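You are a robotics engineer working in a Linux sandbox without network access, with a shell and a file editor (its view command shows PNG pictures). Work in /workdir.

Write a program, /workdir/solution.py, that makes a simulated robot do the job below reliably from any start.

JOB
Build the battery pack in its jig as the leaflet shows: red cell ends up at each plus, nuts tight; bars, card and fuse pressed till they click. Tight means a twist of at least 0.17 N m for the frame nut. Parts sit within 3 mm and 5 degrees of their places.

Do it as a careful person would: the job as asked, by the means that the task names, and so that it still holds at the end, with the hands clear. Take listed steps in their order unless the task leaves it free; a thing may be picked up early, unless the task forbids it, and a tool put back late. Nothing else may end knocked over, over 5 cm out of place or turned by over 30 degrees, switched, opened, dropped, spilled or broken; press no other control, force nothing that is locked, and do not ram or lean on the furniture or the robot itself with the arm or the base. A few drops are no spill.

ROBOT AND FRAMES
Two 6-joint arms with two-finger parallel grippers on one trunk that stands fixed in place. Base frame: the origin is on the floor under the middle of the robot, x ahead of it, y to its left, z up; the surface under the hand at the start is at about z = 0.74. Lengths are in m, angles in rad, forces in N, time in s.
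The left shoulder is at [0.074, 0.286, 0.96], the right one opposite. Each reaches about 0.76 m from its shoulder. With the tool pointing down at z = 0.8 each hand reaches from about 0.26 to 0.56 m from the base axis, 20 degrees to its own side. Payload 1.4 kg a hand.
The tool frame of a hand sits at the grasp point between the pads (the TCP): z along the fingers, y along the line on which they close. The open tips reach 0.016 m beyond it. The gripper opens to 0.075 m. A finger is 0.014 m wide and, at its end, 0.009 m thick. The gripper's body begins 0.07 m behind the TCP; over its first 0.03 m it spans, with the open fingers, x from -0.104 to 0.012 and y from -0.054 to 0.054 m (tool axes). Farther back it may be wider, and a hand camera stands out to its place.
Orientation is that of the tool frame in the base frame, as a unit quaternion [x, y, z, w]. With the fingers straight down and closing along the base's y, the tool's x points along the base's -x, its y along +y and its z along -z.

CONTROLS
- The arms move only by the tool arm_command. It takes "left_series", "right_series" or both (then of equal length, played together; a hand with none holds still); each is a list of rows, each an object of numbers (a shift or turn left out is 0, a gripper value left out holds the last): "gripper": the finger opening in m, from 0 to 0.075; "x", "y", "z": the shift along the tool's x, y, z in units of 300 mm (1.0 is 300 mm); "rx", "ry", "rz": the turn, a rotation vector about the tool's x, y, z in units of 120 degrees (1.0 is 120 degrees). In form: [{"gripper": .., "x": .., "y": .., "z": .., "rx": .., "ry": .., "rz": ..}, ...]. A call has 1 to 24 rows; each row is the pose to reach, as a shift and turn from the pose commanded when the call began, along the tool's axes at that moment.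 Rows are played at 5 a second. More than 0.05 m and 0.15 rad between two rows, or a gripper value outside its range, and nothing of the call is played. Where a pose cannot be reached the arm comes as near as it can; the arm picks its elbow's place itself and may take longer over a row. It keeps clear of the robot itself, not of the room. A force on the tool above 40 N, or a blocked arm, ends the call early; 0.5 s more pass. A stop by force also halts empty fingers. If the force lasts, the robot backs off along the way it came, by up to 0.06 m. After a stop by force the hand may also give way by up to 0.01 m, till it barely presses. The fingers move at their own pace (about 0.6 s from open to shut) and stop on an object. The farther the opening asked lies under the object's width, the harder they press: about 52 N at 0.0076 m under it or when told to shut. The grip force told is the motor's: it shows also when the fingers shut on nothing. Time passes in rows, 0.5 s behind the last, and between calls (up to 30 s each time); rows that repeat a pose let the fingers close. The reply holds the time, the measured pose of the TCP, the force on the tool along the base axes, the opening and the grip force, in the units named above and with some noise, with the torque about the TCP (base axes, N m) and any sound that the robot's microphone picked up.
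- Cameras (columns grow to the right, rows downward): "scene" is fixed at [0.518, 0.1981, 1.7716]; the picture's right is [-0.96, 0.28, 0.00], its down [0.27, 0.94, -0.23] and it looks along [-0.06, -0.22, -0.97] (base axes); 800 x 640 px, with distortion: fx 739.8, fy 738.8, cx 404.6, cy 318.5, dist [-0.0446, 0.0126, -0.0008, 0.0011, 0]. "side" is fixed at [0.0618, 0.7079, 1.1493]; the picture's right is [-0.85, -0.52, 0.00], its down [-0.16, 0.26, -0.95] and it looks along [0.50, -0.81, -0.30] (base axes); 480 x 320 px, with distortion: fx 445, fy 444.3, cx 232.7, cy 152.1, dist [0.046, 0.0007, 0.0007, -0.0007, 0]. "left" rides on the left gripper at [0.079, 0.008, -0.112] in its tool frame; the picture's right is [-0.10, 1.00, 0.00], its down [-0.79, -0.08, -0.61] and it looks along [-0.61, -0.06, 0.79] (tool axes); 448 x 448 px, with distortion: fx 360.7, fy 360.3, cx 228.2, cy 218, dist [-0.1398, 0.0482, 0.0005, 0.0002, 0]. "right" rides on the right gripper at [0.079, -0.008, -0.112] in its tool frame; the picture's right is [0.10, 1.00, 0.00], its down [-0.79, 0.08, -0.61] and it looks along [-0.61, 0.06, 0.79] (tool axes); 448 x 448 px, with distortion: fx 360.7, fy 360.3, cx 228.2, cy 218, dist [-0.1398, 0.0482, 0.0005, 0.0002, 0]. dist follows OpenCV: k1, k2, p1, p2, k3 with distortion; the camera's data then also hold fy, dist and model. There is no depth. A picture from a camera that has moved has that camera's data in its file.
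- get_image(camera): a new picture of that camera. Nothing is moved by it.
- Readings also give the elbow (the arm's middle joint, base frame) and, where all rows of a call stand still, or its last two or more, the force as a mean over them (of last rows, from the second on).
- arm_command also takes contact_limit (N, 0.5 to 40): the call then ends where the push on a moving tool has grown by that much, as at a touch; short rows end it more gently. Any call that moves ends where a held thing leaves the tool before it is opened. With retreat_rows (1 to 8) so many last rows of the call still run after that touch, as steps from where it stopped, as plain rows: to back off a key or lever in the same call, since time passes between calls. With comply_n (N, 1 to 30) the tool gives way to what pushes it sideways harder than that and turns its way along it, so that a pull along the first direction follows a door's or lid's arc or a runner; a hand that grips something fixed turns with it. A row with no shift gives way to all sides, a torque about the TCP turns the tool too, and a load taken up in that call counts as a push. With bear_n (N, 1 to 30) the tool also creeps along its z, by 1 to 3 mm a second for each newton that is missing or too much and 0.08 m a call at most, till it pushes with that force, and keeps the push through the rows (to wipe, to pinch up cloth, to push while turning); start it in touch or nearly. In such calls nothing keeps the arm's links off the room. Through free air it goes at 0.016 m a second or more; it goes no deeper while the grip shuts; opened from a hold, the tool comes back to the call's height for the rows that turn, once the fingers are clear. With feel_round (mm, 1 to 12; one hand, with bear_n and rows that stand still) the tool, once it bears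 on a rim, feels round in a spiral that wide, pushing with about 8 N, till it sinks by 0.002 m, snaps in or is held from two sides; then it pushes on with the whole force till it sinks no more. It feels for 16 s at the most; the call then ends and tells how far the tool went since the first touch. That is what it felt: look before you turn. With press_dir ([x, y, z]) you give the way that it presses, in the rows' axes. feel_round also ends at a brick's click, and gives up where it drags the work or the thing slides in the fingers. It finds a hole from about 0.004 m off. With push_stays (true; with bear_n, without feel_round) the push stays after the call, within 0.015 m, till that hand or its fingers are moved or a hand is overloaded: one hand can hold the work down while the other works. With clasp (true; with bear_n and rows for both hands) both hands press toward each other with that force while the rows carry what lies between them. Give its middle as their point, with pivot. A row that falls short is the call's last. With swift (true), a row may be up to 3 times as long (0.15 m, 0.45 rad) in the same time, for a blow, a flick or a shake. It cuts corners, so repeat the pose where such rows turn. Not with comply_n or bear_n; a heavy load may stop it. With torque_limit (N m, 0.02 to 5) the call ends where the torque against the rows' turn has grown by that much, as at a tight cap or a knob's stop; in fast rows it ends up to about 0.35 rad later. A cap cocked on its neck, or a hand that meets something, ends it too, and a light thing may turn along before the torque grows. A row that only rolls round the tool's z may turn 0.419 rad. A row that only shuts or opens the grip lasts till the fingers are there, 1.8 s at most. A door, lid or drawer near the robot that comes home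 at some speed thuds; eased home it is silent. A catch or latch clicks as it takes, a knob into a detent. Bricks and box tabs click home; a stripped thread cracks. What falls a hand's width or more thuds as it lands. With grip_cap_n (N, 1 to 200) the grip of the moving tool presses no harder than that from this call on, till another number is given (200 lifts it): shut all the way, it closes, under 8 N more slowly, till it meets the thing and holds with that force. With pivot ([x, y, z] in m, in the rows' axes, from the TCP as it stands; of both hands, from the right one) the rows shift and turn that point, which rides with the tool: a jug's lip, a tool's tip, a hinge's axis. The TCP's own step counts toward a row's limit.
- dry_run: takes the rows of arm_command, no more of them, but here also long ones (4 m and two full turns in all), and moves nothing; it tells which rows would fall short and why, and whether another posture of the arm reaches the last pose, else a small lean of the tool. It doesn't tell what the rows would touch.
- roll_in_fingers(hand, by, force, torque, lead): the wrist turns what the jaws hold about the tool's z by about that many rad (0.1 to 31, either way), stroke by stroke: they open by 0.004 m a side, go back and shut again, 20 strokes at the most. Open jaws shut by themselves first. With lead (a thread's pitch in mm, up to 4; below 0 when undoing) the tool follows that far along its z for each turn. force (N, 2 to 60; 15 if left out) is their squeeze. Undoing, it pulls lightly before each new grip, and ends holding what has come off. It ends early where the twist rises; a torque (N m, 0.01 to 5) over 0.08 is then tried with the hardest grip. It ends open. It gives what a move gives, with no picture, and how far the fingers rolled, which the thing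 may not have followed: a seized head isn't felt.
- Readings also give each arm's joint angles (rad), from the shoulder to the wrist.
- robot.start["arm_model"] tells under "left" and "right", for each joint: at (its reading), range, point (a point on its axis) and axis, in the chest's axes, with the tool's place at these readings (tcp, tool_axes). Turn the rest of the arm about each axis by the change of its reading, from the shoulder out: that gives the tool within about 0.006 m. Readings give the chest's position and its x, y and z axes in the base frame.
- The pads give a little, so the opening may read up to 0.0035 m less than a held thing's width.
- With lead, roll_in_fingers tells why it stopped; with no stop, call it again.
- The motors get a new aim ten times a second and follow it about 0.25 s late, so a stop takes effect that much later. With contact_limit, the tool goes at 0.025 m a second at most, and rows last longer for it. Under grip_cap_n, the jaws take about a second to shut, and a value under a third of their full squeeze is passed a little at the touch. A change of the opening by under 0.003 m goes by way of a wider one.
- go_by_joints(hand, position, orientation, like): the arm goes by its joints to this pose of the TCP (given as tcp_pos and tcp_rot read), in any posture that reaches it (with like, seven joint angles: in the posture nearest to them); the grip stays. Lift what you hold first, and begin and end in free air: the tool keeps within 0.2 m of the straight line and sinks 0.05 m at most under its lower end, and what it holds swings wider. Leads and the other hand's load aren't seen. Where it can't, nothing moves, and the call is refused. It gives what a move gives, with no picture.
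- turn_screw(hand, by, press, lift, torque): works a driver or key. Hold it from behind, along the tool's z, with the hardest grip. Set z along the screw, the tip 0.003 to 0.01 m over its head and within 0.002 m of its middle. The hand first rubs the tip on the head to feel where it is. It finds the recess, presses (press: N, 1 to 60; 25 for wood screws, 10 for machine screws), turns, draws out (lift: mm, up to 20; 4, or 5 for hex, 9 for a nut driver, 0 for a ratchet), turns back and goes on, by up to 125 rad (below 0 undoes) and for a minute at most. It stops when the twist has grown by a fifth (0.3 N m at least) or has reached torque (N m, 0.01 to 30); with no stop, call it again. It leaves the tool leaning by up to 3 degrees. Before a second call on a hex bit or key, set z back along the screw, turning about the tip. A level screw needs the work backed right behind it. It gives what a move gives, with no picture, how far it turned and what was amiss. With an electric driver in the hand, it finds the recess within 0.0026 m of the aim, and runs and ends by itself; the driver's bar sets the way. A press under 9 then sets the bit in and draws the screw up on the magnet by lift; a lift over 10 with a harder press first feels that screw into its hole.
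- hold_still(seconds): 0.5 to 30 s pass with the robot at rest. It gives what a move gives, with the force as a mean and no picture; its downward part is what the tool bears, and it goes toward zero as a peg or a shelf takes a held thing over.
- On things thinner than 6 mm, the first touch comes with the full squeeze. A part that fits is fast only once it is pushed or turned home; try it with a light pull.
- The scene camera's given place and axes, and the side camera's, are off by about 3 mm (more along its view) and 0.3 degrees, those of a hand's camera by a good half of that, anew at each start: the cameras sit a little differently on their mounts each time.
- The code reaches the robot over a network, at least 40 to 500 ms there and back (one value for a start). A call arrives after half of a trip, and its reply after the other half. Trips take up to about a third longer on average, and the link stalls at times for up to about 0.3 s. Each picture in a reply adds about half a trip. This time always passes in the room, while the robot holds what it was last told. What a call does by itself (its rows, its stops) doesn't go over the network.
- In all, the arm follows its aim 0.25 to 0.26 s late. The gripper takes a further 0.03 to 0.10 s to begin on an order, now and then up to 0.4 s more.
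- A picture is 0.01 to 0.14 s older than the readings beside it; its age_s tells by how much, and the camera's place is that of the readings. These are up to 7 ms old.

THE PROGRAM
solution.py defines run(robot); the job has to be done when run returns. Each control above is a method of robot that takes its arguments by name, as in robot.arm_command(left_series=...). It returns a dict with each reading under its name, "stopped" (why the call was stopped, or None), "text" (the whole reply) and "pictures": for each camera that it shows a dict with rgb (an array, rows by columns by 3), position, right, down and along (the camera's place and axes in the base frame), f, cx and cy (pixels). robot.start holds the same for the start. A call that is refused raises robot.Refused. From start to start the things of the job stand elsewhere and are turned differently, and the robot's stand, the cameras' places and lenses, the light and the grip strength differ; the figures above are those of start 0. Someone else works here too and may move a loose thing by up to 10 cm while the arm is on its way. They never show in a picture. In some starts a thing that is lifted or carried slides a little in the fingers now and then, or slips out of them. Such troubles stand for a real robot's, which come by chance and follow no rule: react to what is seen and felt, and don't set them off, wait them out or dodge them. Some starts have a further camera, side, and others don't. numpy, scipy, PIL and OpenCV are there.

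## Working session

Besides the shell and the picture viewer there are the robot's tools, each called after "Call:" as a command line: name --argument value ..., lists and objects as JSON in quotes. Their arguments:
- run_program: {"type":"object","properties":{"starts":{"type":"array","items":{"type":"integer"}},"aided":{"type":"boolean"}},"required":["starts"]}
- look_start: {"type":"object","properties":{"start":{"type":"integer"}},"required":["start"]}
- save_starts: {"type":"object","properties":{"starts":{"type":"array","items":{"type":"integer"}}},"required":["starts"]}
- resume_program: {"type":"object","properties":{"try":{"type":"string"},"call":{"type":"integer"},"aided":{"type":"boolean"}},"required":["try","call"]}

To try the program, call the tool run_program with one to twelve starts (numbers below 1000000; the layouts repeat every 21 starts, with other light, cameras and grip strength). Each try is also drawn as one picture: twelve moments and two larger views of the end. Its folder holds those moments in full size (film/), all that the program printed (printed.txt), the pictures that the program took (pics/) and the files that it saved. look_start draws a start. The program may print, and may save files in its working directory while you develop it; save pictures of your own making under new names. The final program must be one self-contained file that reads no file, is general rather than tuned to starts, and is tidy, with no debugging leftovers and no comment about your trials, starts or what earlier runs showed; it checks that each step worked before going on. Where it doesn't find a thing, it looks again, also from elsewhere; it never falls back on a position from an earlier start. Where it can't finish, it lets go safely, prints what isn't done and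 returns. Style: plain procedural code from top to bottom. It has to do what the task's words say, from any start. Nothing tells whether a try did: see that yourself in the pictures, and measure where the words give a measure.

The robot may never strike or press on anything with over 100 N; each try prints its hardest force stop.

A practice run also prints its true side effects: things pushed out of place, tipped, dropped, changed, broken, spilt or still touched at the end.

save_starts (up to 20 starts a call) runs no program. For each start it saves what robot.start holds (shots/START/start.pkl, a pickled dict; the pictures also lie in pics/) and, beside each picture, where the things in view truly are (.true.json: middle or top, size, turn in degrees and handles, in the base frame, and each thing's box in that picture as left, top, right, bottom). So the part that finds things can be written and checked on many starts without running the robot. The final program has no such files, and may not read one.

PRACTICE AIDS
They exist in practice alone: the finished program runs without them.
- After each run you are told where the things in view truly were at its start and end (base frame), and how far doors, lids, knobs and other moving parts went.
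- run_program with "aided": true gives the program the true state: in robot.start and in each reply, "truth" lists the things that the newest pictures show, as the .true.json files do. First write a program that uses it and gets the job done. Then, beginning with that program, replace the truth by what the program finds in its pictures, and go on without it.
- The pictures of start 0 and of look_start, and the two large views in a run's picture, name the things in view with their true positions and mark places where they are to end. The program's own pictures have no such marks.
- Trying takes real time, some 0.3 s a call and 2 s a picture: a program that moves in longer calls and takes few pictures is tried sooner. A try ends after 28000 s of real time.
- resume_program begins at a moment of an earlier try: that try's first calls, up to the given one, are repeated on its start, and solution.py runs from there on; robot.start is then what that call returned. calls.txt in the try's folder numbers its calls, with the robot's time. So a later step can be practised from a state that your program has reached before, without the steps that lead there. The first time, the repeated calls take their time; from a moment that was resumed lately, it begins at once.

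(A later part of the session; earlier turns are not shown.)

```bash
cd /workdir; cat src/f_plan.py
```

```text
# ---------------------------------------------------------------- grasps

PAD = 9
PADS = (0, 0, PAD)
HOVER = 40
SLACK = 3
CHEST_FRONT, CHEST_TOP = 164, 872
BAR_GRIPS = [(0, 16, (0, -8, 8), (15, 12, 17.5)), (1, 40, (0, -3.5, 3.5), (15, 11, 5))]
CELL_GRIP = (0, 18, (0, -2, 2), (57, 50, 33, 12))
# For each kind: the axis that the fingers close along, the width there, and where the pads
# may lie along the other level axis and along z, the best first. Thin parts are held poorly by their faces.
GRIPS = {
    "holder": [(0, 56.5, (0, -15, 15, -30, 30, -50, 50), (11, 14))],
    "frame": [(0, 30.5, (0, -20, 20, -45, 45, -70, 70, -100, 100), (9, 11.5))],
    "plus cell": [CELL_GRIP],
    "minus cell": [CELL_GRIP],
    "nut": [(0, 23, (0,), (11, 13, 4.5))],
    "blue bar": BAR_GRIPS,
    "yellow bar": [(0, 16, (0, -12, 12, -28, 28), (15, 12, 17.5))],
    "red bar": BAR_GRIPS,
    "card": [(1, 60, (0, -3, 3, -6, 6, -7, 7), (30, 34, 24)), (0, 6, (0,), (34, 37))],
    "fuse": [(1, 29, (0, -3, 3, -5.2, 5.2, -7.6, 7.6, -9.3, 9.3), (22, 26)), (0, 7.7, (0,), (26, 29))],
}


@cache
def symmetries(kind):
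    """The turns about a part's z that leave it the same."""
    count = 24 if is_round(kind) else 2 if kind.endswith(("bar", "fuse")) else 1
    return np.array([pose(turn=(0, 0, 2 * np.pi * k / count)) for k in range(count)])


def hand_skin():
    """Points over a hand that grips nothing, and opens by SLACK a side: x, y, z, the way they
    move as it opens, and how much room they need (0 to 2)."""
    rows = []
    fingers = [(lattice(x, (-0.5 * side, (thick + SLACK) * side), z), side, piece // 2)
               for side in BOTH for piece, (x, thick, z) in enumerate(FINGER_BLOCKS)]
    for block, side, need in fingers + [(block, 0, 2) for block in BODY]:
        sizes = [length(block[-1] - block[-1 - step]) for step in (4, 2, 1)]
        shares = lattice(*[np.linspace(0, 1, int(size / (6.5, 11, 18)[need]) + 2) for size in sizes])
        shares = shares[((shares == 0) | (shares == 1)).any(1)]
        points = np.where(lattice((0, 1), (0, 1), (0, 1)), shares[:, None], 1 - shares[:, None]).prod(2) @ block
        rows += [(*point, side, need) for point in points]
    return np.array(rows, np.float32)


SKIN = hand_skin()
PAD_FACE = lattice(evenly(-7, 7, 1), [0], evenly(2, TIP, 1))
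# The corners of a hand that come nearest to the table.
OUTPOSTS = np.float32([(-7, 0, TIP), (7, 0, TIP), (-31, 0, 5), (-49, 0, -11), (-104, 0, -46.5), (88, 0, -104), (102, 0, -123)])


def hand_points(tools, widths):
    tools = np.float32(tools)
    opening = np.float32(widths)[:, None] / 2 * tools[:, :3, 1]
    return SKIN[:, :3] @ tools[:, :3, :3].transpose(0, 2, 1) + tools[:, None, :3, 3] + opening[:, None] * SKIN[:, 3, None]


@cache
def grips_of(kind):
    """All the poses of a hand on a part, with their widths and how poorly they hold."""
    rows = []
    for rank, (axis, width, alongs, heights) in enumerate(GRIPS[kind]):
        for sign in BOTH if len(symmetries(kind)) == 1 else (1,):
            closing = sign * np.eye(3)[axis]
            upright = pose_of_axes([np.cross(closing, (0, 0, -1)), closing, (0, 0, -1)], 0)
            for angle, along, height in lattice(np.arange(0, 360, 5) * DEG, alongs, heights):
                pads = pose(along * np.eye(3)[1 - axis] + (0, 0, height), closing * angle) @ upright
                cost = (40 if width < 10 else 2 * rank) + 3 * abs(along) / max(max(alongs), 10) + abs(height - heights[0]) / 8
                rows.append((pads @ pose((0, 0, -PAD)), width, cost))
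    tools, widths, costs = map(np.array, zip(*rows))
    solids = shape_of(kind).solids
    body = hand_points(tools, widths)[:, SKIN[:, 3] == 0].reshape(-1, 3)
    free = ~np.any([is_inside(solid, body, 8).reshape(len(tools), -1).any(1) for solid in solids], 0)
    touch = np.array([is_inside(solids[0], apply(tool, PAD_FACE), 0).mean() for tool in tools])
    free &= touch > [0.22 * touch[widths == width].max() for width in widths]
    return Record(tools=tools[free], widths=widths[free], costs=np.float32(costs[free]))


def room_around(*left_out):
    """Height maps of everything but these parts, each with a wider margin than the one before."""
    things = [thing for thing in known(*left_out) if thing.parent.kind != "arm"]
    heights = np.maximum(height_map(things), world.strangers)
    heights[:world.top.any(1).argmax() - 4] -= 50
    return np.array([cv2.dilate(heights, cv2.getStructuringElement(cv2.MORPH_ELLIPSE, (2 * cells + 1,) * 2)) + above
                     for cells, above in ((0, 0.8), (1, 0.8), (2, 1.5), (4, 6), (8, 14))])


def crowding(tools, widths, room):
    """A cost for how near the hand comes to things at each pose; infinite where it would touch them."""
    costs, need = np.zeros(len(tools)), np.int32(SKIN[:, 4])
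    for start in range(0, len(tools), 100):
        batch = slice(start, start + 100)
        points = hand_points(tools[batch], widths[batch])
        rows, columns = map_cells(points)
        cells = np.ravel_multi_index((need, rows, columns), room.shape)
        for level, cost in ((2, 0.7), (1, 4), (0, np.inf)):
            costs[batch][(room[level:].ravel()[cells] > points[..., 2] - float(table_level())).any(1)] = cost
    return costs


def body_room(reads):
    """How far ahead of the robot's base axis the hand stays, where it is lower than the chest's top."""
    corners = np.c_[np.vstack(BODY), np.ones(8 * len(BODY))].T
    return (reads[..., 0, :] @ corners + 3 * np.maximum(reads[..., 2, :] @ corners - CHEST_TOP, 0)).min(-1)


def strain(arm, tools, caution=1.0):
    """A cost for how near its limits and the robot's chest the arm is at each pose; infinite beyond them."""
    joints = joints_to_reach(arm, tools)
    slack = np.minimum(joints - arm.limits[0], arm.limits[1] - joints).min(-1)
    elbow = arm.bends[2] + arm.signs[2] * (joints[..., 2] - arm.at[2])
    room = body_room(tool_at(arm, joints)) - CHEST_FRONT
    cost = 4 * np.exp(-slack / 0.15) + 3 * np.exp((0.42 - elbow) / 0.22) + np.maximum(20 - room, 0) / 3
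    return np.where((slack > 0.07 * caution - 0.045) & (elbow > 0.17 + 0.25 * caution) & (room > 10 * caution - 4), cost, np.inf)


def effort(arm, tools, lift):
    """The strain at each pose and above it, with a cost for being like one at which a step went wrong."""
    costs = np.maximum(strain(arm, tools), strain(arm, raised(tools, lift)))
    for failed in arm.failures:
        near = length(tools[:, :2, 3] - failed[:2, 3]) < 25
        costs += 5 * (near & ((tools[:, :3, :3] * failed[:3, :3]).sum((1, 2)) > 2.97))
    return costs


# ---------------------------------------------------------------- planning a part's way

# What it costs to take a part anew, to put it in leaning, and to go on from a stand in the rack.
REGRASP, LEANING, STANDING = 7, 7, 22
# How a thin part may lean as it goes into a slot, which leaves the hand more room.
LEANS = {"card": (0, -0.23, 0.23), "fuse": (0, -0.28, 0.28)}
STROKE_STEP = 0.14


def station(thing, place, room, lift=HOVER):
    """A place of a part, with the cost of each way to hold it there (by arm, equal turn and grip)."""
    tools = (place @ symmetries(thing.kind))[:, None] @ thing.grips.tools
    pitch = np.arctan2(-tools[..., 2, 0], -tools[..., 2, 2])
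    use = (np.abs(tools[..., 2, 1]) < 0.3) & (pitch > -42 * DEG) & (pitch < 72 * DEG)
    corners = OUTPOSTS @ tools[use][:, :3, :3].transpose(0, 2, 1) + tools[use][:, None, :3, 3]
    use[use] = (room[0][map_cells(corners)] < corners[..., 2] - table_level()).all(1)
    costs = np.full((len(world.arms), *use.shape), np.inf, np.float32)
    for row, arm in zip(costs, world.arms):
        row[use] = effort(arm, tools[use], lift)
    return Record(place=place, costs=costs + np.float32((pitch / DEG - 10) / 30) ** 2, checked=False, toll=np.inf)


def station_at(thing, spot, room, toll=np.inf):
    """The station of a spot; a way may end there at this toll."""
    stop = station(thing, raised(where(spot.base) @ spot.held, spot.short), room, spot.depth + 20 if spot.depth else HOVER)
    stop.spot, stop.toll = spot, toll
    return stop


def check_room(thing, stop, room):
    """Adds to a station's costs how near the hand comes to other things."""
    turns, grips = np.nonzero(np.isfinite(stop.costs).any(0))
    tools = stop.place @ symmetries(thing.kind)[turns] @ thing.grips.tools[grips]
    stop.costs[:, turns, grips] += crowding(tools, thing.grips.widths[grips], room)
    stop.checked = True
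    return stop


def is_as_usual(thing):
    """Tells if a part stands upright or lies in its usual way."""
    usual = resting(thing.shape, RESTS[thing.kind][0])[2, :3]
    return where(thing)[2, 2] > 0.8 or (where(thing) @ symmetries(thing.kind))[:, 2, :3].dot(usual).max() > 0.8


def free_spots(thing, turn, room):
    """The spots on the table where a part that is turned so may be put down for a new grasp."""
    spots = []
    taken = (room[3] > 7) | (cv2.erode(world.top, np.ones((15, 15), np.uint8)) == 0)
    rest = resting(thing.shape, turn)
    corners = apply(rest, np.vstack(thing.shape.corners))
    sole = lattice(*[evenly(low - 6, high + 6, 6) for low, high in zip(corners.min(0)[:2], corners.max(0)[:2])], [0])
    centres = lattice(np.arange(260, 620, 20), np.arange(-400, 401, 20), [table_level()])
    for yaw in np.arange(0, 2 * np.pi / (len(symmetries(thing.kind)) if rest[2, 2] > 0.9 else 1) - 0.01, 15 * DEG):
        spin = pose(turn=(0, 0, yaw))
        free = centres[~taken[map_cells(centres[:, None] + apply(spin, sole))].any(1)]
        while len(free):
            spots.append(spot_on(world.table, np.linalg.inv(where(world.table)) @ pose(free[0]) @ spin @ rest))
            free = free[length(free - free[0]) > (50 if is_round(thing.kind) and rest[2, 2] > 0.9 else 70)]
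    return spots


def stands_for(thing):
    """The spots in the card's slot of its rack, where a thin part stands upright for a new grasp."""
    if thing.kind not in LEANS:
        return []
    depth = {"card": 12.6, "fuse": 11}[thing.kind]
    return [spot_on(first("card rack"), pose((-25, 0, 16.9 - depth), (0, 0, yaw)), depth, 8, lean)
            for yaw in (0, np.pi)[:3 - len(symmetries(thing.kind))] for lean in LEANS[thing.kind]]


def best_way(thing, start, stops):
    """The cheapest way from station to station: its cost and its legs as (to, arm, grip)."""
    costs, tolls = np.array([stop.costs.min(1) for stop in stops]), np.float32([stop.toll for stop in stops])
    onward, holding = tolls, []
    for _ in range(4 if np.isinf(tolls).any() else 1):
        table = costs + onward[:, None, None]
        holding.append((table.min(0) + thing.grips.costs, table.argmin(0)))
        onward = np.where(np.isinf(tolls), (costs + holding[-1][0]).min((1, 2)) + REGRASP, tolls)
    legs, total = [], (start.costs.min(1) + holding[-1][0]).min()
    while np.isinf(start.toll) and np.isfinite(total):
        value, following = holding.pop()
        arm, grip = np.unravel_index((start.costs.min(1) + value).argmin(), value.shape)
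        start = stops[following[arm, grip]]
        legs.append((start, arm, grip))
    return total, legs


def turned(spot, turn):
    return Record(**vars(spot) | {"local": spot.local @ turn, "held": spot.held @ turn})


def plan(thing, seat, by_table):
    """The first leg of a part's best way to its seat, or None."""
    thing.grips, room = grips_of(thing.kind), room_around(thing)
    start = check_room(thing, station(thing, where(thing), room), room)
    stops = [station_at(thing, spot_on(first(seat.base), seat.local, seat.depth, seat.depth - 1.3 if lean else seat.rest, lean),
                        room, LEANING * bool(lean)) for lean in LEANS.get(thing.kind, [0])]
    if by_table:
        turns = RESTS[thing.kind][:1 if is_as_usual(thing) else 2]
        stops += [station_at(thing, spot, room) for turn in turns for spot in free_spots(thing, turn, room)]
        stops += [station_at(thing, spot, room, STANDING) for spot in stands_for(thing) if where(thing)[2, 2] < 0.8]
    cost, legs = best_way(thing, start, stops)
    while [check_room(thing, stop, room) for stop, _, _ in legs if not stop.checked]:
        cost, legs = best_way(thing, start, stops)
    if not legs:
        return None
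    stop, arm, grip = legs[0]
    begin, end = (symmetries(thing.kind)[there.costs[arm, :, grip].argmin()] for there in (start, stop))
    return Record(cost=cost, thing=thing, arm=world.arms[arm], grip=begin @ thing.grips.tools[grip],
                  width=thing.grips.widths[grip], roll=0, spot=turned(stop.spot, end @ begin.T), legs=legs)


def choose_leg(things, seat):
    """The best next move toward a seat of any of these parts; the wider searches are made only where needed."""
    legs = []
    for by_table, enough in ((False, 11), (True, np.inf)):
        legs += filter(None, (plan(thing, seat, by_table) for thing in things))
        if any(leg.cost < enough for leg in legs):
            return min(legs, key=lambda leg: leg.cost)
    return None


def plan_fetch(thing):
    """A grasp with the hand rolled outward, for a part that is too far off for a square one; or None."""
    room, grips = room_around(thing), grips_of(thing.kind)
    for roll in 0.12, 0.22, 0.32:
        rolled = [pose(PADS, (sign * roll, 0, 0)) @ pose((0, 0, -PAD)) for sign in BOTH]
        ways = np.array([equal @ grips.tools @ turn for equal in symmetries(thing.kind) for turn in rolled]).reshape(-1, 4, 4)
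        tools, widths = where(thing) @ ways, np.resize(grips.widths, len(ways)) + 10 * roll
        costs = np.array([effort(arm, tools, HOVER) for arm in world.arms]) + np.resize(grips.costs, len(ways))
        costs[:, tools[:, 2, 2] > -0.5] = np.inf
        usable = np.isfinite(costs).any(0)
        costs[:, usable] += crowding(tools[usable], widths[usable], room)
        arm, way = np.unravel_index(costs.argmin(), costs.shape)
        if np.isfinite(costs[arm, way]):
            return Record(thing=thing, arm=world.arms[arm], grip=ways[way], width=widths[way], roll=roll, spot=None)
    return None


def spare_spot(arm):
    """Where a hand can put down what it holds, as it holds it."""
    thing, room = arm.held, room_around()
    spots = stands_for(thing) + [spot for turn in RESTS[thing.kind] for spot in free_spots(thing, turn, room)]
    spots = [turned(spot, equal) for spot in spots for equal in symmetries(thing.kind)]
    places = np.array([raised(where(spot.base) @ spot.held, spot.short) for spot in spots])
    tools = places @ np.linalg.inv(thing.local)
    costs = effort(arm, tools, HOVER) + length(tools[:, :3, 3] - where(arm)[:3, 3]) / 200 + 3 * tools[:, 2, 2] - 3 * places[:, 2, 2]
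    for index in np.argsort(costs)[:min(np.isfinite(costs).sum(), 200)]:
        if np.isfinite(crowding(tools[[index]], [thing.width], room)[0]):
            return spots[index]
    raise Trouble(f"there is no room to put the {thing.kind} down")


def ways_onto(thing, room):
    """Poses of a shut hand with its tips on top of a part, and their costs for each arm."""
    body = apply(where(thing), thing.shape.corners[0])
    top = np.r_[body[body[:, 2] > body[:, 2].max() - 3].mean(0)[:2], body[:, 2].max()]
    angles = lattice(np.arange(-180, 180, 10), np.arange(-20, 65, 10))
    tools = np.array([pointing_down(top, yaw, pitch) @ pose((-7 * np.sign(pitch), 0, -TIP)) for yaw, pitch in angles * DEG])
    near = crowding(raised(tools, 1), np.zeros(len(tools)), room) + (angles[:, 1] / 15) ** 2
    return tools, np.array([near + effort(arm, tools, HOVER) for arm in world.arms])


def plan_press(thing):
    """The arm that presses on a part, and its pose on it."""
    tools, costs = ways_onto(thing, room_around(thing))
    arm, way = np.unravel_index(costs.argmin(), costs.shape)
    if np.isinf(costs[arm, way]):
        raise Trouble(f"the {thing.kind} cannot be pressed")
    return world.arms[arm], np.linalg.inv(where(thing)) @ tools[way]


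def round_nut(nut, yaws):
    """The poses of a hand that has a nut between its pads, at these yaws."""
    return np.array([pointing_down(where(nut)[:3, 3] + (0, 0, 11 + PAD), yaw) for yaw in yaws])


def plan_strokes(nut):
    """The arm that can turn a nut farthest in one stroke, and the yaws along that stroke."""
    yaws = np.arange(0, -10, -STROKE_STEP)
    tools = round_nut(nut, yaws)
    costs = np.array([strain(arm, tools) for arm in world.arms])
    for count in (23, 19, 15, 11, 7):
        worst = np.lib.stride_tricks.sliding_window_view(costs, count, 1).max(-1)
        arm, begin = np.unravel_index(worst.argmin(), worst.shape)
        if worst[arm, begin] < 2.5 + 25 / count:
            return world.arms[arm], yaws[begin:][:count]
    raise Trouble("the nut cannot be turned")


def shifts_to_grip(thing, room):
    """The straight shifts on the table that bring a part nearer to a place where it can be gripped, the best first."""
    place, points = where(thing), thing.shape.edges[::4, :3]
    sole = apply(place, points - 3 * np.sign(points - thing.shape.middle))
    across = np.arange(-340, 341, 20)
    shifts = lattice(np.arange(-160, 81, 20), across, [0])
    ends = map_cells(sole + shifts[:, None])
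    free = ((room[2][ends] < 3) & (cv2.erode(world.top, np.ones((21, 21), np.uint8))[ends] > 0)).all(1)
    costs = np.full(len(shifts), 1e3, np.float32)
    for k in np.flatnonzero(free):
        grip = check_room(thing, station(thing, pose(shifts[k]) @ place, room), room).costs.min()
        costs[k] = min(grip + max(sole[:, 0].mean() + shifts[k, 0] - 480, 0) / 15, 1e3)
    for _ in range(40):
        onward = cv2.erode(costs.reshape(-1, len(across)), cv2.getStructuringElement(cv2.MORPH_CROSS, (3, 3)))
        costs[free] = np.minimum(costs, onward.ravel() + 2)[free]
    costs += length(shifts) / 60
    ways = [k for k in np.argsort(costs) if costs[k] < 1e3 and 15 < length(shifts[k]) < 130
            and room[0][map_cells(sole + np.linspace(0.15, 1, 20)[:, None, None] * shifts[k])].max() < 3]
    return [shifts[k] for k in ways if costs[k] < costs[ways[0]] + 5]


def shifts_to_topple(thing):
    """The shifts of its top that tip a long part from its side onto its underside, or from its head onto a side."""
    across, _, up = (where(thing)[:3, :3].T * (1, 1, 0))
    return [-15 * up * length(up)] if length(up) > 0.5 else [15 * across, -15 * across]


def ways_behind(thing, shift, room):
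    """Poses of a shut hand that stands with its side square behind a low part, and their costs for each arm."""
    way, middle = shift / length(shift), apply(where(thing), thing.shape.middle)
    squarest = max(np.vstack([where(thing)[:3, :3].T, -where(thing)[:3, :3].T]) * (1, 1, 0), key=way.dot)
    askew, way = squarest @ way < 0.94, squarest / length(squarest)
    back = middle + way * (((apply(where(thing), np.vstack(thing.shape.corners)) - middle) @ way).min() - 15)
    tools, near = [], []
    for side, pitch, aside in lattice(BOTH, np.arange(-20, 65, 10) * DEG, (0, -3, 3, -6, 6, -9, 9)):
        above_tip = (middle[2] - table_level() - 3 - 7 * abs(np.sin(pitch))) / np.cos(pitch)
        tools.append(pointing_down(back + aside * np.cross(way, (0, 0, 1)), np.arctan2(way[1], way[0]) + side * np.pi / 2, pitch)
                     @ pose((0, 0, above_tip - TIP)))
        near.append((pitch / (25 * DEG)) ** 2 + abs(aside) / 2)
    tools = np.array(tools)
    near += crowding(tools, np.zeros(len(tools)), room) + (np.inf if askew else 0)
    return tools, np.array([near + effort(arm, tools, HOVER) for arm in world.arms])


def plan_drag(thing):
    """How a part is slid or tipped over: pushed from behind if there is room, else pressed from above. Or None."""
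    room = room_around(thing)
    if height_map([thing]).max() > 45:
        return None
    onto = ways_onto(thing, room)
    toppled = where(thing)[2, 2] < 0.85 and thing.kind.endswith(("bar", "frame"))
    shifts = shifts_to_topple(thing) if toppled else shifts_to_grip(thing, room)[:12]
    for pressed, shift in product((True,) if toppled else (False, True), shifts):
        tools, costs = onto if pressed else ways_behind(thing, shift, room)
        usable = np.isfinite(costs).any(0)
        if usable.any():
            tools = tools[usable]
            near = [crowding(pose(share * shift) @ tools, np.zeros(len(tools)), room) for share in np.linspace(0.1, 1, 7)]
            total = costs[:, usable] + np.max(near, 0) + [strain(arm, pose(shift) @ tools) for arm in world.arms]
            arm, way = np.unravel_index(total.argmin(), total.shape)
            if np.isfinite(total[arm, way]):
                return Record(arm=world.arms[arm], tool=np.linalg.inv(where(thing)) @ tools[way], pressed=pressed,
                              shift=shift * (1 + 8 / length(shift)))
    return None
```

```bash
cd /workdir; cat src/g_move.py src/h_seats.py src/i_look.py
```

```text
# ---------------------------------------------------------------- moving

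ROW_UNITS = np.repeat([300, 120 * DEG], 3)
STIFFNESS = 1000 * np.array([400, 400, 400, 20, 18, 9])  # of the joints, in N mm a rad


def act(control, **arguments):
    """Calls the robot and takes in its readings."""
    reply = getattr(world.robot, control)(**arguments)
    for arm in world.arms:
        note_pose(arm, read_pose(reply, arm.name))
        arm.gap = 1000 * reply[arm.name + "_finger_gap"]
        arm.force, arm.moment = np.array(reply[arm.name + "_wrist_force"]), 1000 * np.array(reply[arm.name + "_moment"])
    heard = reply["text"].partition("heard:")[2].split("\n")[0]
    world.clicks += heard.count("snap") + heard.count("click") - heard.count("pop")
    return reply


def rows_for(origin, readings):
    """The rows that lead through these poses; the turn may grow beyond half a circle."""
    steps = np.array([offset(origin, reading) for reading in readings])
    for before, turn in zip(steps[:, 3:], steps[1:, 3:]):
        if length(turn - before) > np.pi:
            turn *= 1 - 2 * np.pi / length(turn)
    return [dict(zip(("x", "y", "z", "rx", "ry", "rz"), map(float, step / ROW_UNITS))) for step in steps]


def play(arm, readings, gap=None, told=None, **options):
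    """Moves a hand through poses that are given as the robot reads them. A hand under load is not
    where it was last told to be."""
    origins = [arm.read if told is None else told, *readings]
    for start in range(0, len(readings), 24):
        rows = rows_for(origins[start], readings[start:start + 24])
        if gap is not None:
            rows[0]["gripper"] = float(np.clip(gap, 0, 75)) / 1000
        reply = act("arm_command", **{arm.name + "_series": rows}, **options)
        if reply["stopped"]:
            break
    return reply


def between(start, end, step=35.0, turn=0.12):
    """Poses in a straight line after start and up to end."""
    motion = offset(start, end)
    count = int(max(length(motion[:3]) / step, length(motion[3:]) / turn)) + 1
    return [moved(start, motion * (k + 1) / count) for k in range(count)]


def go(arm, target, step=35.0, gap=None, **options):
    """Moves a hand straight to where it truly is at the target."""
    goal = reading_for(arm, target)
    return play(arm, between(arm.read, goal, step) + [goal], gap, **options)


def has_hold(arm):
    return arm.gap > max(arm.held.width - 5, 1)


def check_hold(arm):
    if arm.held and not has_hold(arm):
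        raise Trouble(f"the {arm.held.kind} slipped out of the fingers")


def check_move(arm, reply):
    check_hold(arm)
    if reply["stopped"]:
        raise Trouble(f"the {arm.name} arm was stopped: {reply['stopped']}")


def servo(arm, target, within, turn=0.012, tries=4):
    """Corrects a hand till its grasp point, or the foot of what it holds, is at the target.
    The joints stick a little, so the wrist is left alone once it is near enough."""
    point = arm.held.local[:3, 3] if arm.held else np.zeros(3)
    for _ in range(tries):
        shift = apply(target, point) - apply(where(arm), point)
        if length(offset(where(arm), target)[3:]) > turn or length(shift) > 6:
            goal = reading_for(arm, target)
        elif length(shift * (1, 1, 0.6)) > within:
            joints = joints_for(arm, arm.read)
            motions = motions_at(arm, joints)[:, :3]
            joints[:3] += np.linalg.solve(motions[:3] + np.cross(motions[3:].T, apply(arm.read, point)).T, shift)
            goal = tool_at(arm, joints)
        else:
            break
        check_move(arm, play(arm, between(arm.read, goal, 10) + [goal]))
        if length(arm.force) > 12:
            break
    if length(apply(target, point) - apply(where(arm), point)) > within + 4 or length(arm.force) > 12:
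        raise Trouble(f"the {arm.name} hand is held up")


def spaced(arm, joints, step, turn):
    """Read poses along a path of joint angles, as far apart as a row may be."""
    poses = tool_at(arm, joints)
    motions = np.array([offset(a, b) for a, b in zip(poses, poses[1:])])
    rows = np.r_[0, np.cumsum(np.maximum(length(motions[:, :3]) / step, length(motions[:, 3:]) / turn))]
    shares = np.linspace(0, 1, int(rows[-1]) + 3)[1:]
    marks = rows[-1] * np.minimum(shares * 1.1, 0.5 + shares / 2)
    return tool_at(arm, np.transpose([np.interp(marks, rows, angle) for angle in joints.T]))


def park_pose(arm):
    return pointing_down((200, arm.side * 520, 980), arm.side * 50 * DEG)


def path_depth(arm, joints, room):
    """How deep the hand and its load come into the room that other things need."""
    reads = tool_at(arm, joints)
    tools = np.array([locate_hand(arm, read)[0] for read in reads])
    points = hand_points(tools, np.full(len(tools), max(arm.gap, 30)))
    if arm.held:
        load = apply(arm.held.local, arm.held.shape.edges[::3, :3])
        points = np.hstack([points, [apply(tool, load) for tool in tools]])
    body = min(*body_room(reads[[0, -1]]), 180) - body_room(reads).min()
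    return max((room[map_cells(points)] + table_level() - points[..., 2]).max(), body - 3)


def route(arm, target):
    """Joint angles that lead up, over everything and down to the target, by the lowest clear way."""
    start, room = where(arm), room_around()[-1]
    ends = [joints_for(arm, arm.read), joints_to_reach(arm, target)]
    drawn_in = joints_for(arm, pointing_down((330, arm.side * 300, 940)))
    shares, ways = np.linspace(0, 1, 41)[:, None], []
    for lift, pull in sorted(lattice(np.arange(0, 141, 20), (0, 0.3, 0.6, 1)), key=lambda way: way @ (1, 150)):
        level = min(start[2, 3], target[2, 3]) + lift
        up, down = (joints_to_reach(arm, np.array([raised(end, share * max(0, level - end[2, 3])) for share in shares[::4, 0]]))
                    for end in (start, target))
        over = up[-1] + shares * (down[-1] - up[-1])
        over[:, 1:5] += pull * np.sin(np.pi * shares) * (drawn_in - over)[:, 1:5]
        over = np.clip(over, *(arm.limits + [[0.02], [-0.02]]))
        ways.append((path_depth(arm, over, room), np.vstack([ends[0], up[1:-1], over, down[-2:0:-1], ends[1]])))
        if ways[-1][0] <= 0:
            break
    return min(ways, key=lambda way: way[0])[1]


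def sweep(arm, joints, gap=None):
    check_move(arm, play(arm, spaced(arm, joints, *((28, 0.11) if arm.held else (40, 0.125))), gap))


def park(arm):
    if length(where(arm)[:3, 3] - park_pose(arm)[:3, 3]) > 100:
        sweep(arm, route(arm, park_pose(arm)))


def travel(arm, target, gap=None):
    """Takes a hand to a pose in free air, with the other one out of the way."""
    for other in world.arms:
        if other is not arm:
            park(other)
    sweep(arm, route(arm, target), gap)


def set_fingers(arm, gap):
    return play(arm, [arm.read] * 3, gap)


def lower(arm, depth):
    """Sinks a hand slowly till it touches, or by this much. Friction in the joints can pass for a
    touch, so it tries on till the hand sinks no more."""
    floor = where(arm)[2, 3] - depth
    for attempt in range(10):
        height = where(arm)[2, 3]
        goal = reading_for(arm, raised(where(arm), floor - height))
        reply = play(arm, between(arm.read, goal, 1.3), contact_limit=7 if attempt and arm.force[2] < 1.5 else 5)
        check_hold(arm)
        if where(arm)[2, 3] < floor + 1.5 or attempt and height - where(arm)[2, 3] < 0.7 or not reply["stopped"]:
            break


def ease_off(arm):
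    """Takes back the push that a hand keeps up. The load on its soft joints tells where it is told to be."""
    for _ in range(3):
        if length(arm.force) > 4:
            joints = joints_for(arm, arm.read)
            torques = np.r_[arm.force, arm.moment + np.cross(arm.read[:3, 3], arm.force)] @ motions_at(arm, joints)
            told = tool_at(arm, joints - torques / STIFFNESS)
            play(arm, between(told, arm.read, 10, 0.06) + [arm.read], told=told)


def bear_down(arm, force, shifts=np.zeros((10, 3)), **options):
    """Presses straight down with this force while the hand goes through these shifts, and eases off."""
    down = [-float(part) for part in where(arm)[2, :3]]
    play(arm, [pose(shift) @ arm.read for shift in shifts], bear_n=force, press_dir=down, **options)
    ease_off(arm)
    unsettle(arm)
    loosen(first("holder"), 2 * IN_PLAY)
    check_hold(arm)

# ---------------------------------------------------------------- the leaflet

def seat(kind, base, at, depth, rest, clicks=False):
    """Where a part goes on another one, how far it sinks into it on the way, and by how much at the
    most it stands out when it has found its way in."""
    return Record(kind=kind, base=base, local=pose(at), depth=depth, rest=rest, clicks=clicks, part=None, done=False)


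def leaflet_steps():
    cells = [seat(kind, "holder", (ROW, POCKETS[i], 4.5), 13.2, 4)
             for kind, pockets in (("plus cell", (0, 1, 4, 5)), ("minus cell", (2, 3, 6, 7))) for i in pockets]
    return [seat("holder", "jig", (0, 0, 11.2), 6.8, 4.7), *cells,
            seat("frame", "holder", (ROW, 0, 61.6), 26.4, 3.5),
            *[seat("nut", "holder", (ROW, y, 74.1), 13.9, 10) for y in POSTS],
            *[seat(kind, "holder", (ROW, y, 70.7), 3.9, 3, True)
              for kind, y in (("blue bar", -67.2), ("yellow bar", 0), ("red bar", 67.2))],
            seat("card", "holder", (-18.7, -35, 5), 12.7, 9, True),
            seat("fuse", "holder", (-18.7, 50.1, 6.7), 11, 9, True)]


def spot_on(base, local, depth=0, rest=0, lean=0):
    """A place for a part. One that is held leaning there is let go a little short of it."""
    held = local @ pose((0, 0, 3), (0, lean, 0)) @ pose((0, 0, -3))
    return Record(base=base, local=local, depth=depth, rest=rest, held=held, short=4 * bool(lean))


def pose_of(spot):
    return where(spot.base) @ spot.local

# ---------------------------------------------------------------- looking

NUDGED = np.array([2.5, 2.5, 0.1, 0.002, 0.002, 0.08])
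SLIDES = np.outer([0.05, 0.7, 3], [2, 0.1, 2, 0.004, 0.07, 0.004])
IN_PLAY = np.array([0.5, 0.5, 0.1, 0.001, 0.001, 0.003])


def is_loose(thing):
    return thing.kind not in FIXED and thing.parent.kind != "arm" and not any(seat.done and seat.part is thing for seat in world.seats)


def slide_doubt(shot, thing):
    """How far a held part may have slid: a wider doubt counts only if the part then fits the picture clearly better."""
    before, qualities = world.spread.copy(), []
    for doubt in SLIDES:
        loosen(thing, doubt, PADS)
        result = fit_part(shot, thing)
        qualities.append(result.quality if verdict(result) else 0)
        world.spread = before.copy()
    return SLIDES[np.argmax(np.array(qualities) - (0, 0.1, 0.15))]


def follow(shot, thing):
    """Tracks a part; one that may have moved, and is not seen in its place, is sought a little way round."""
    if thing.parent.kind == "arm":
        loosen(thing, slide_doubt(shot, thing), PADS)
    thing.seen, before = track(shot, thing), world.spread.copy()
    if thing.seen is False and is_loose(thing):
        loosen(thing, 2 * NUDGED)
        thing.seen = bool(track(shot, thing))
        world.spread = world.spread if thing.seen else before


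def lose(thing):
    thing.not_at.append(apply(where(thing), thing.shape.middle))
    thing.found, thing.misses, thing.hunts = False, 0, 0


def look(arm):
    """Takes a picture with a hand's camera, and fits all that it shows."""
    picture = world.robot.get_image(camera=arm.name)["pictures"][arm.name]
    note_pose(arm, camera_pose(picture) @ np.linalg.inv(arm.mount))
    shot = develop(picture, arm.camera)
    if arm.gap > 25 and not arm.held:
        calibrate_camera(shot, arm)
    align(shot)
    for thing in known():
        follow(shot, thing)
        ray = where(arm.camera)[:3, 3] - where(thing)[:3, 3]
        thing.misses = 0 if thing.seen else thing.misses + (thing.seen is False and ray[2] > 0.45 * length(ray))
        if thing.misses > 1 and is_loose(thing):
            lose(thing)
    return shot


def look_from_above():
    return develop(world.robot.get_image(camera="scene")["pictures"]["scene"], world.scene)


def astray(shot):
    """The loose parts that are lost, or that a picture doesn't show in their places."""
    return [thing for thing in world.things if is_loose(thing)
            and (not thing.found or verdict(fit_part(shot, thing)) is False)]


def search_all(shot, things, ways, qualities):
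    """Looks for these parts in so many of their ways of resting; the clearest finds are settled first."""
    for least in qualities:
        for thing in things:
            if not thing.seen:
                search(shot, thing, RESTS[thing.kind][:ways], least)


def hunt():
    """Looks for lost parts with the hands' cameras, first where they were last and then all over the table."""
    lost = [thing for thing in world.things if not thing.found and thing.hunts < 2]
    views = list(lattice((290, 430, 570), np.arange(-420, 421, 140)))
    for thing in lost:
        thing.hunts, thing.seen = thing.hunts + 1, None
    while views and not all(thing.found for thing in lost):
        sought = next(thing for thing in lost if not thing.found)
        homes = homes_of(sought)
        last = sought.not_at[-1] if sought.not_at else where(first(homes[0][0] if homes else "jig"))[:3, 3]
        x, y = views.pop(length(np.array(views) - last[:2]).argmin())
        arm = world.arms[int(y < 0)]
        tool = pointing_down((0.7 * x + 50, y, table_level() + 150), 0, (x - 450) / 10 * DEG)
        if world.top[map_cells(np.array([x, y]))]:
            travel(arm, tool, 75)
            search_all(look(arm), [thing for thing in lost if not thing.found], None, [1.05])


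def survey():
    """Checks the loose parts from above, and finds those that are not where they were."""
    if not astray(look_from_above()):
        return
    for arm in world.arms:
        park(arm)
    shot = look_from_above()
    things = astray(shot)
    for thing in things:
        thing.seen = None
    search_all(shot, things, None, [1.25, 1])
    hunt()
    for arm in world.arms:
        park(arm)
    survey_table(look_from_above())


def set_up(robot):
    """Parks the arms and finds all parts in the scene camera's picture."""
    world.__dict__.update(robot=robot, state=np.zeros(STATES), spread=np.zeros((STATES, STATES)), used=0, nodes=[],
                          top=None, strangers=0, clicks=0, seats=leaflet_steps(),
                          faults=(Trouble, robot.Refused, ValueError, cv2.error))
    world.table = add_node(None, pose((0, 0, 740)), [0, 0, 10, 0, 0, 0])
    world.scene = add_node(None, camera_pose(robot.start["pictures"]["scene"]), [3, 3, 5] + [0.005] * 3, balance=None)
    world.arms = [add_arm("left", 1, robot.start), add_arm("right", -1, robot.start)]
    kinds = [*FIXED, *sorted((seat.kind for seat in world.seats), key=lambda kind: -shape_of(kind).radius)]
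    world.things = [add_node(world.table, np.eye(4), np.zeros(6), kind=kind, shape=shape_of(kind), found=False,
                             seen=None, misses=0, hunts=0, not_at=[]) for kind in kinds]
    for arm in world.arms:
        sweep(arm, np.linspace(joints_for(arm, arm.read), joints_for(arm, park_pose(arm)), 40), 75)
    for _ in range(3):
        if not all(first(kind).found for kind in FIXED):
            find_parts(look_from_above())
    if not first("jig").found:
        hunt()
    if not first("jig").found:
        raise Trouble("the jig is not to be seen")


def find_parts(shot):
    survey_table(shot)
    world.leaflets *= 0
    search_all(shot, [thing for thing in world.things if thing.shape.radius > 60], 1, [0])
    survey_table(shot)
    search_all(shot, world.things, 1, [1.25, 1])
    survey_table(shot)


def get_bearings():
    """Lets each hand look at the table from a few sides, which tells how far off its readings are."""
    x, y, _ = where(first("jig"))[:3, 3]
    for arm in world.arms:
        for ahead, aside, height, yaw, pitch in ((0, 130, 220, -20, 0), (60, 100, 160, -80, 20), (40, 150, 140, 45, 5)):
            at = (min(x, 380) + ahead, y / 2 + arm.side * aside, table_level() + height)
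            travel(arm, pointing_down(at, arm.side * yaw * DEG, pitch * DEG))
            look(arm)
```

```bash
cd /workdir; cat src/j_skills.py
```

```text
# ---------------------------------------------------------------- handling a part

JOLTED = np.array([1, 1, 1.5, 0.03, 0.03, 0.02])
# Where to aim, try by try, across and along the holder.
AIMS = np.array([(0, 0), (-1.3, 0), (1.3, 0), (0, 1.2), (0, -1.2), (-2.6, 0), (2.6, 0), (-1.3, 1.2), (1.3, -1.2),
                 (-1.3, -1.2), (1.3, 1.2), (-4, 0), (4, 0), (0, 0)])
# The parts that are lowered again and again till they go in; the others feel for their way.
# A slanted hand slides ahead as it touches, so the thin ones are aimed a little short.
PECKS = {"plus cell": AIMS[[0, 0, 1, 2, 3, 4]], "minus cell": AIMS[[0, 0, 1, 2, 3, 4]],
         "card": AIMS - (0.7, 0), "fuse": AIMS - (0.7, 0)}
# The path on which the holder is slid over the jig's rim.
ZIGZAG = np.c_[6 * np.sin(np.arange(1, 25) * np.pi / 4), np.minimum(7, 10 * np.sin(np.arange(1, 25) * np.pi / 24)), np.zeros(24)]
NUT_GAP = 40
# The squeeze (N) and the twist (N m) with which a nut is run down, and with which it is tightened.
RUNNING, TIGHTENING = (15, 0.11), (36, 0.26)
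ROCKING = np.outer([0] * 8 + [3, 6, 6, 3, 0, -3, -6, -6, -3, 0, 0], (1, 0, 0))


def look_at(arm, thing, doubt):
    loosen(thing, doubt)
    return look(arm)


def approach(arm, thing, tool, gap):
    """Brings a hand over a pose on a part, and makes sure that the part is still there."""
    before = where(thing)
    travel(arm, raised(before @ tool, HOVER), gap)
    shot = look_at(arm, thing, NUDGED * (1 if thing.parent is world.table else 0.2))
    if thing.not_at and thing.parent is world.table:
        # A part that went astray may lie in another way than it seemed to from afar.
        search(shot, thing, RESTS[thing.kind], 1.05)
    if thing.found and thing.seen is False:
        lose(thing)
    shift = offset(before, where(thing))
    if not thing.found or length(shift[:3]) > 10 or length(shift[3:]) > 0.25:
        raise Trouble(f"the {thing.kind} is not where it was")
    servo(arm, raised(where(thing) @ tool, 20), 2.5, 0.03)
    look(arm)


def lift(arm, height=HOVER):
    check_move(arm, go(arm, raised(where(arm), height), 15))


def pull_out(arm, holder):
    """Draws a part gently out of the pack, and lets go of it if the pack would come along."""
    thing = arm.held
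    if play(arm, between(arm.read, raised(arm.read, 7), 0.7), contact_limit=3)["stopped"]:
        leave_on(arm, holder)
        set_fingers(arm, thing.width + 2 * SLACK)
        for seat in world.seats:
            seat.presses = 0
        raise Trouble(f"the {thing.kind} is stuck in the pack")


def pick(leg):
    arm, thing, wider = leg.arm, leg.thing, np.array([8, 4, 0])
    costs = crowding(np.array([where(thing) @ leg.grip] * 3), leg.width + wider, room_around(thing))
    gap = leg.width + 2 * SLACK + wider[np.minimum(costs, 9).argmin()]
    approach(arm, thing, leg.grip, gap)
    servo(arm, where(thing) @ leg.grip, 0.8)
    miss = offset(where(thing) @ leg.grip, where(arm)) * (1, 0, 1, 0, 1, 0)
    set_fingers(arm, 0)
    if abs(arm.gap + 1.5 - leg.width) > 3.5 or arm.gap < 1:
        set_fingers(arm, gap)
        lose(thing)
        raise Trouble(f"the fingers missed the {thing.kind}")
    base = thing.parent
    aside, roll = (0.15, 0.01 + leg.roll / 2) if leg.width > 7 else (1, 0.06)
    lean = 0.012 if base is world.table and not thing.not_at else 0.025
    settle(thing, arm, np.linalg.inv(moved(leg.grip, miss)), [0.5, aside, 0.5, roll, lean, 0.01], PADS)
    arm.held, thing.width, thing.not_at = thing, leg.width, []
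    if base.kind == "holder":
        pull_out(arm, base)
    lift(arm)


def hand_over(arm, spot, height, aim=(0, 0)):
    """The pose of a hand that holds its part so high over a spot."""
    return pose((*where(spot.base)[:2, :2] @ aim, height)) @ where(spot.base) @ spot.held @ np.linalg.inv(arm.held.local)


def line_up(arm, spot, aim, rim):
    """Brings the held part to just over the rim of its spot, going by the hand's camera."""
    thing = arm.held
    if spot.base.kind == "holder":
        loosen(spot.base, IN_PLAY)
    look(arm)
    if not np.isfinite(strain(arm, hand_over(arm, spot, spot.short), 0.4)) or not thing.seen:
        raise Trouble(f"the {thing.kind} has shifted too far in the fingers")
    servo(arm, hand_over(arm, spot, rim + 5, aim), 1.5)
    look(arm)
    servo(arm, hand_over(arm, spot, rim + 2.5, aim), 0.6, 0.008, 5)


def standing_out(thing, spot):
    """How high the part's highest-riding end stands above its place."""
    corners = np.vstack(thing.shape.corners) * (not is_round(thing.kind))
    return (apply(where(thing), corners) - apply(pose_of(spot), corners))[:, 2].max()


def is_in(thing, spot, height):
    return standing_out(thing, spot) < height and length(where(thing)[:2, 3] - pose_of(spot)[:2, 3]) < 4.5


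def feel_way(arm, spot):
    """Slides the held part about on the rim of its spot, with a light push, till it drops in."""
    if arm.held.kind != "holder":
        bear_down(arm, 8, feel_round=4)
        return
    for _ in range(3):
        if standing_out(arm.held, spot) > 3.2:
            back = offset(where(arm.held), pose_of(spot))[:3] * (1, 1, 0)
            shifts = np.sign(back[1]) * ZIGZAG + np.minimum(np.linspace(0, 4, 24), 1)[:, None] * back
            bear_down(arm, 4, shifts @ pose_of(spot)[:3, :3].T)


def sink_in(arm, spot):
    """Lowers the held part into a spot, and aims anew where it stays on the rim."""
    thing, clicks, rim = arm.held, world.clicks, spot.depth + bool(spot.short)
    # A cell's foot can be seen only while it is above its neighbours.
    entry = 70 if thing.kind.endswith("cell") and np.isfinite(strain(arm, hand_over(arm, spot, 70))) else spot.depth + 20
    travel(arm, hand_over(arm, spot, entry))
    for aim in PECKS.get(thing.kind, AIMS[:5]):
        line_up(arm, spot, aim, rim)
        lower(arm, standing_out(thing, spot) + (2 if thing.kind == "holder" else 0.5) - spot.short)
        if standing_out(thing, spot) > spot.rest and thing.kind not in PECKS:
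            feel_way(arm, spot)
        look(arm)
        if is_in(thing, spot, spot.rest) or world.clicks > clicks:
            return
        rim = np.clip(standing_out(thing, spot) - 1, rim, spot.depth + 4)
        lift(arm, (entry if entry == 70 else rim + 9) - standing_out(thing, spot))
    raise Trouble(f"the {thing.kind} does not go into its place")


def leave_on(arm, base):
    thing, arm.held = arm.held, None
    settle(thing, base, np.linalg.inv(where(base)) @ where(thing), JOLTED)


def note_seated(thing, spot, height=0):
    settle(thing, spot.base, raised(spot.local, height), JOLTED * (1, 1, 1 + height / 2, 1, 2, 1))


def let_go(arm, spot, clicked=False):
    thing = arm.held
    ease_off(arm)
    leave_on(arm, spot.base)
    if spot.base is world.table:
        settle(thing, spot.base, spot.local, NUDGED)
    elif clicked or thing.kind in LEANS:
        note_seated(thing, spot, 0 if clicked or spot.base.kind in FIXED else 2)
    set_fingers(arm, thing.width + 2 * SLACK)
    unsettle(arm)
    lift(arm, 25)
    look(arm)


def put_down(arm, spot):
    if spot.depth:
        sink_in(arm, spot)
    else:
        travel(arm, hand_over(arm, spot, 20))
        look(arm)
        servo(arm, hand_over(arm, spot, 5), 2.5)
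        lower(arm, 6)
    let_go(arm, spot)


def stroke(arm, nut, angles, squeeze, twist):
    """Grips a nut, turns it clockwise through these angles and lets go. Tells what stopped the turn."""
    axis, start = pose(where(nut)[:3, 3]), where(arm)
    path = [axis @ pose((0, 0, -0.3 * angle), (0, 0, -angle)) @ np.linalg.inv(axis) @ start for angle in angles]
    reply = play(arm, [arm.read] + [reading_for(arm, tool) for tool in path], 0, grip_cap_n=squeeze, torque_limit=twist)
    play(arm, [arm.read], NUT_GAP, grip_cap_n=200)
    unsettle(arm)
    return reply["stopped"] or ""


def swing(arm, nut, spot, yaws, end):
    """Turns an open hand round a nut to one of these yaws, and looks at it."""
    tools = round_nut(nut, yaws)
    now = (tools[:, :3, 0] @ where(arm)[:3, 0]).argmax()
    steps = np.linspace(now, end, abs(end - now) // 2 + 2).round().astype(int)
    check_move(arm, play(arm, [reading_for(arm, tools[k]) for k in steps[1:]], swift=True))
    loosen(spot.base, 3 * IN_PLAY)
    height = np.clip(nut.local[2, 3] - spot.local[2, 3], 0, spot.rest)
    settle(nut, spot.base, raised(spot.local, height), [0.3, 0.3, 0.8, 0.005, 0.005, 0])
    look(arm)


def tighten(nut, spot):
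    """Runs down a nut that sits on its post with a light grip, and then tightens it slowly with a firm one."""
    arm, yaws = plan_strokes(nut)
    entry = strain(arm, raised(round_nut(nut, yaws), HOVER)).argmin()
    approach(arm, nut, np.linalg.inv(where(nut)) @ round_nut(nut, yaws)[entry], NUT_GAP)
    servo(arm, round_nut(nut, yaws)[entry], 1.5)
    for end in len(yaws) - 1, len(yaws) // 2, 0:
        swing(arm, nut, spot, yaws, end)
    down = tight = False
    for _ in range(450 // len(yaws)):
        if tight or nut.misses:
            break
        servo(arm, round_nut(nut, yaws)[0], 1.2, 0.02, 2)
        stop = stroke(arm, nut, 0.02 * np.arange(1, 24), *TIGHTENING) if down else stroke(arm, nut, yaws[0] - yaws[1:], *RUNNING)
        swing(arm, nut, spot, yaws, 0)
        tight = down and ("torque" in stop or "twist" in stop) and is_in(nut, spot, 3)
        down = bool(stop) or not down and is_in(nut, spot, 0)
    swing(arm, nut, spot, yaws, entry)
    lift(arm)
    return tight


def thumb(thing, spot):
    """Presses on a part with the shut fingers, and rocks it across the holder."""
    arm, tool = plan_press(thing)
    approach(arm, thing, tool, 0)
    servo(arm, raised(where(thing) @ tool, 3), 0.7)
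    clicks = world.clicks
    lower(arm, 8)
    if world.clicks == clicks:
        bear_down(arm, 25, ROCKING @ where(thing)[:3, :3].T)
    if world.clicks > clicks:
        note_seated(thing, spot)
    lift(arm, 25)
    look_at(arm, thing, JOLTED * (world.clicks <= clicks))


def install(arm, seat, spot):
    """Puts the held part in its seat."""
    thing, seat.clicks_before = arm.held, world.clicks
    sink_in(arm, spot)
    if seat.clicks and world.clicks == seat.clicks_before and not spot.short:
        bear_down(arm, 20, feel_round=3)
    seat.part, seat.spot, seat.presses = thing, spot, 0
    let_go(arm, spot, world.clicks > seat.clicks_before)


def is_waiting(seat):
    """Tells if a part sits in its seat, and has only to be made fast. A nut is never taken off again."""
    thing = seat.part
    return bool(thing) and thing.found and is_in(thing, seat.spot, seat.rest) and (seat.presses < 4 or thing.kind == "nut")


def fasten(seat):
    """Screws or presses home the part that sits in a seat."""
    thing = seat.part
    seat.presses += 1

    def is_home():
        return thing.seen is not False and is_in(thing, seat.spot, 2.5) and world.clicks >= seat.clicks_before + seat.clicks

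    if thing.kind != "nut" and not is_home():
        thumb(thing, seat.spot)
    if thing.kind == "nut" and not tighten(thing, seat.spot) or not is_home():
        raise Trouble(f"the {thing.kind} is not fast in its place")
    settle(thing, seat.spot.base, seat.spot.local, [1, 1, 0.3, 0.005, 0.005, 0.005])
    seat.done = True


def drag(thing):
    """Slides a part that no grasp can take to where there is more room and reach."""
    way = plan_drag(thing)
    if way is None:
        lose(thing)
        raise Trouble(f"the {thing.kind} cannot be reached")
    arm = way.arm
    approach(arm, thing, way.tool, 0)
    servo(arm, raised(where(thing) @ way.tool, 3 * way.pressed), 1.2)
    start = where(arm)
    if way.pressed:
        lower(arm, 8)
        bear_down(arm, 6, np.linspace(0, 1, 24)[:, None] * (reading_for(arm, pose(way.shift) @ where(arm)) - arm.read)[:3, 3])
    else:
        go(arm, pose(way.shift) @ start, 5, contact_limit=12)
        go(arm, pose(-5 * way.shift / length(way.shift)) @ where(arm))
    went = (where(arm) - start)[:3, 3] * (1, 1, 0)
    settle(thing, world.table, np.linalg.inv(where(world.table)) @ pose(went) @ where(thing), 2 * NUDGED)
    lift(arm, 25)
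    shot = look(arm)
    if where(thing)[2, 2] < 0.85 or not thing.seen:
        thing.seen = None
        search_all(shot, [thing], None, [1.05])


def note_trouble(trouble):
    print(trouble)
    for arm in world.arms:
        arm.failures.append(where(arm))


def clear_hands():
    """After a trouble: sets down what a hand still holds, and takes the hands up."""
    for arm in world.arms:
        for _ in range(2):
            if arm.held and has_hold(arm):
                try:
                    lift(arm, 25)
                    put_down(arm, spare_spot(arm))
                except world.faults as trouble:
                    note_trouble(trouble)
        if arm.held:
            thing = arm.held
            if has_hold(arm):
                go(arm, raised(where(arm), table_level() - where(arm)[2, 3]), 3, contact_limit=5)
            leave_on(arm, world.table)
            lose(thing)
            set_fingers(arm, thing.width + 2 * SLACK)
        if where(arm)[2, 3] < table_level() + 130:
            go(arm, raised(where(arm), HOVER), 15)


def advance(seat):
    """Takes the next step toward filling a seat."""
    if is_waiting(seat):
        fasten(seat)
        return
    survey()
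    things = [thing for thing in known() if thing.kind == seat.kind and is_loose(thing)]
    if is_waiting(seat):
        return
    if not things:
        raise Trouble(f"no {seat.kind} is to be seen")
    leg = choose_leg(things, seat) or plan_fetch(things[0])
    if leg is None:
        drag(things[0])
        return
    pick(leg)
    if leg.spot is None:
        look(leg.arm)
        put_down(leg.arm, spare_spot(leg.arm))
    elif leg.spot.base.kind == seat.base:
        install(leg.arm, seat, leg.spot)
    else:
        put_down(leg.arm, leg.spot)


def attempt(step, *arguments):
    """Runs a step, and frees the hands if it goes wrong."""
    try:
        step(*arguments)
    except world.faults as trouble:
        note_trouble(trouble)
        clear_hands()


def fill_seats():
    """Fills the seats in their order, as far as that works."""
    for seat in world.seats:
        for _ in range(18):
            if not seat.done:
                attempt(advance, seat)
        if not seat.done:
            return


def inspect():
    """Looks the finished pack over with both hands' cameras, and reopens any seat whose part has come out."""
    seats = [seat for seat in world.seats if seat.clicks]
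    for seat in seats:
        loosen(seat.part, JOLTED)
    for arm in world.arms:
        over = apply(where(first("holder")), (-10, arm.side * 30, 140))
        travel(arm, pointing_down(over, -arm.side * 20 * DEG, 10 * DEG), 75)
        look(arm)
    for seat in seats:
        if seat.part.misses > 1 or standing_out(seat.part, seat.spot) > 3:
            seat.done, seat.presses = False, 0


def run(robot):
    try:
        set_up(robot)
        attempt(get_bearings)
        fill_seats()
        if all(seat.done for seat in world.seats):
            attempt(inspect)
            fill_seats()
        for arm in 2 * world.arms:
            attempt(park, arm)
    except world.faults as trouble:
        print(trouble)
    left = [seat.kind for seat in world.seats if not seat.done]
    print("Not done: " + ", ".join(left) if left else "The battery pack is built.")
```

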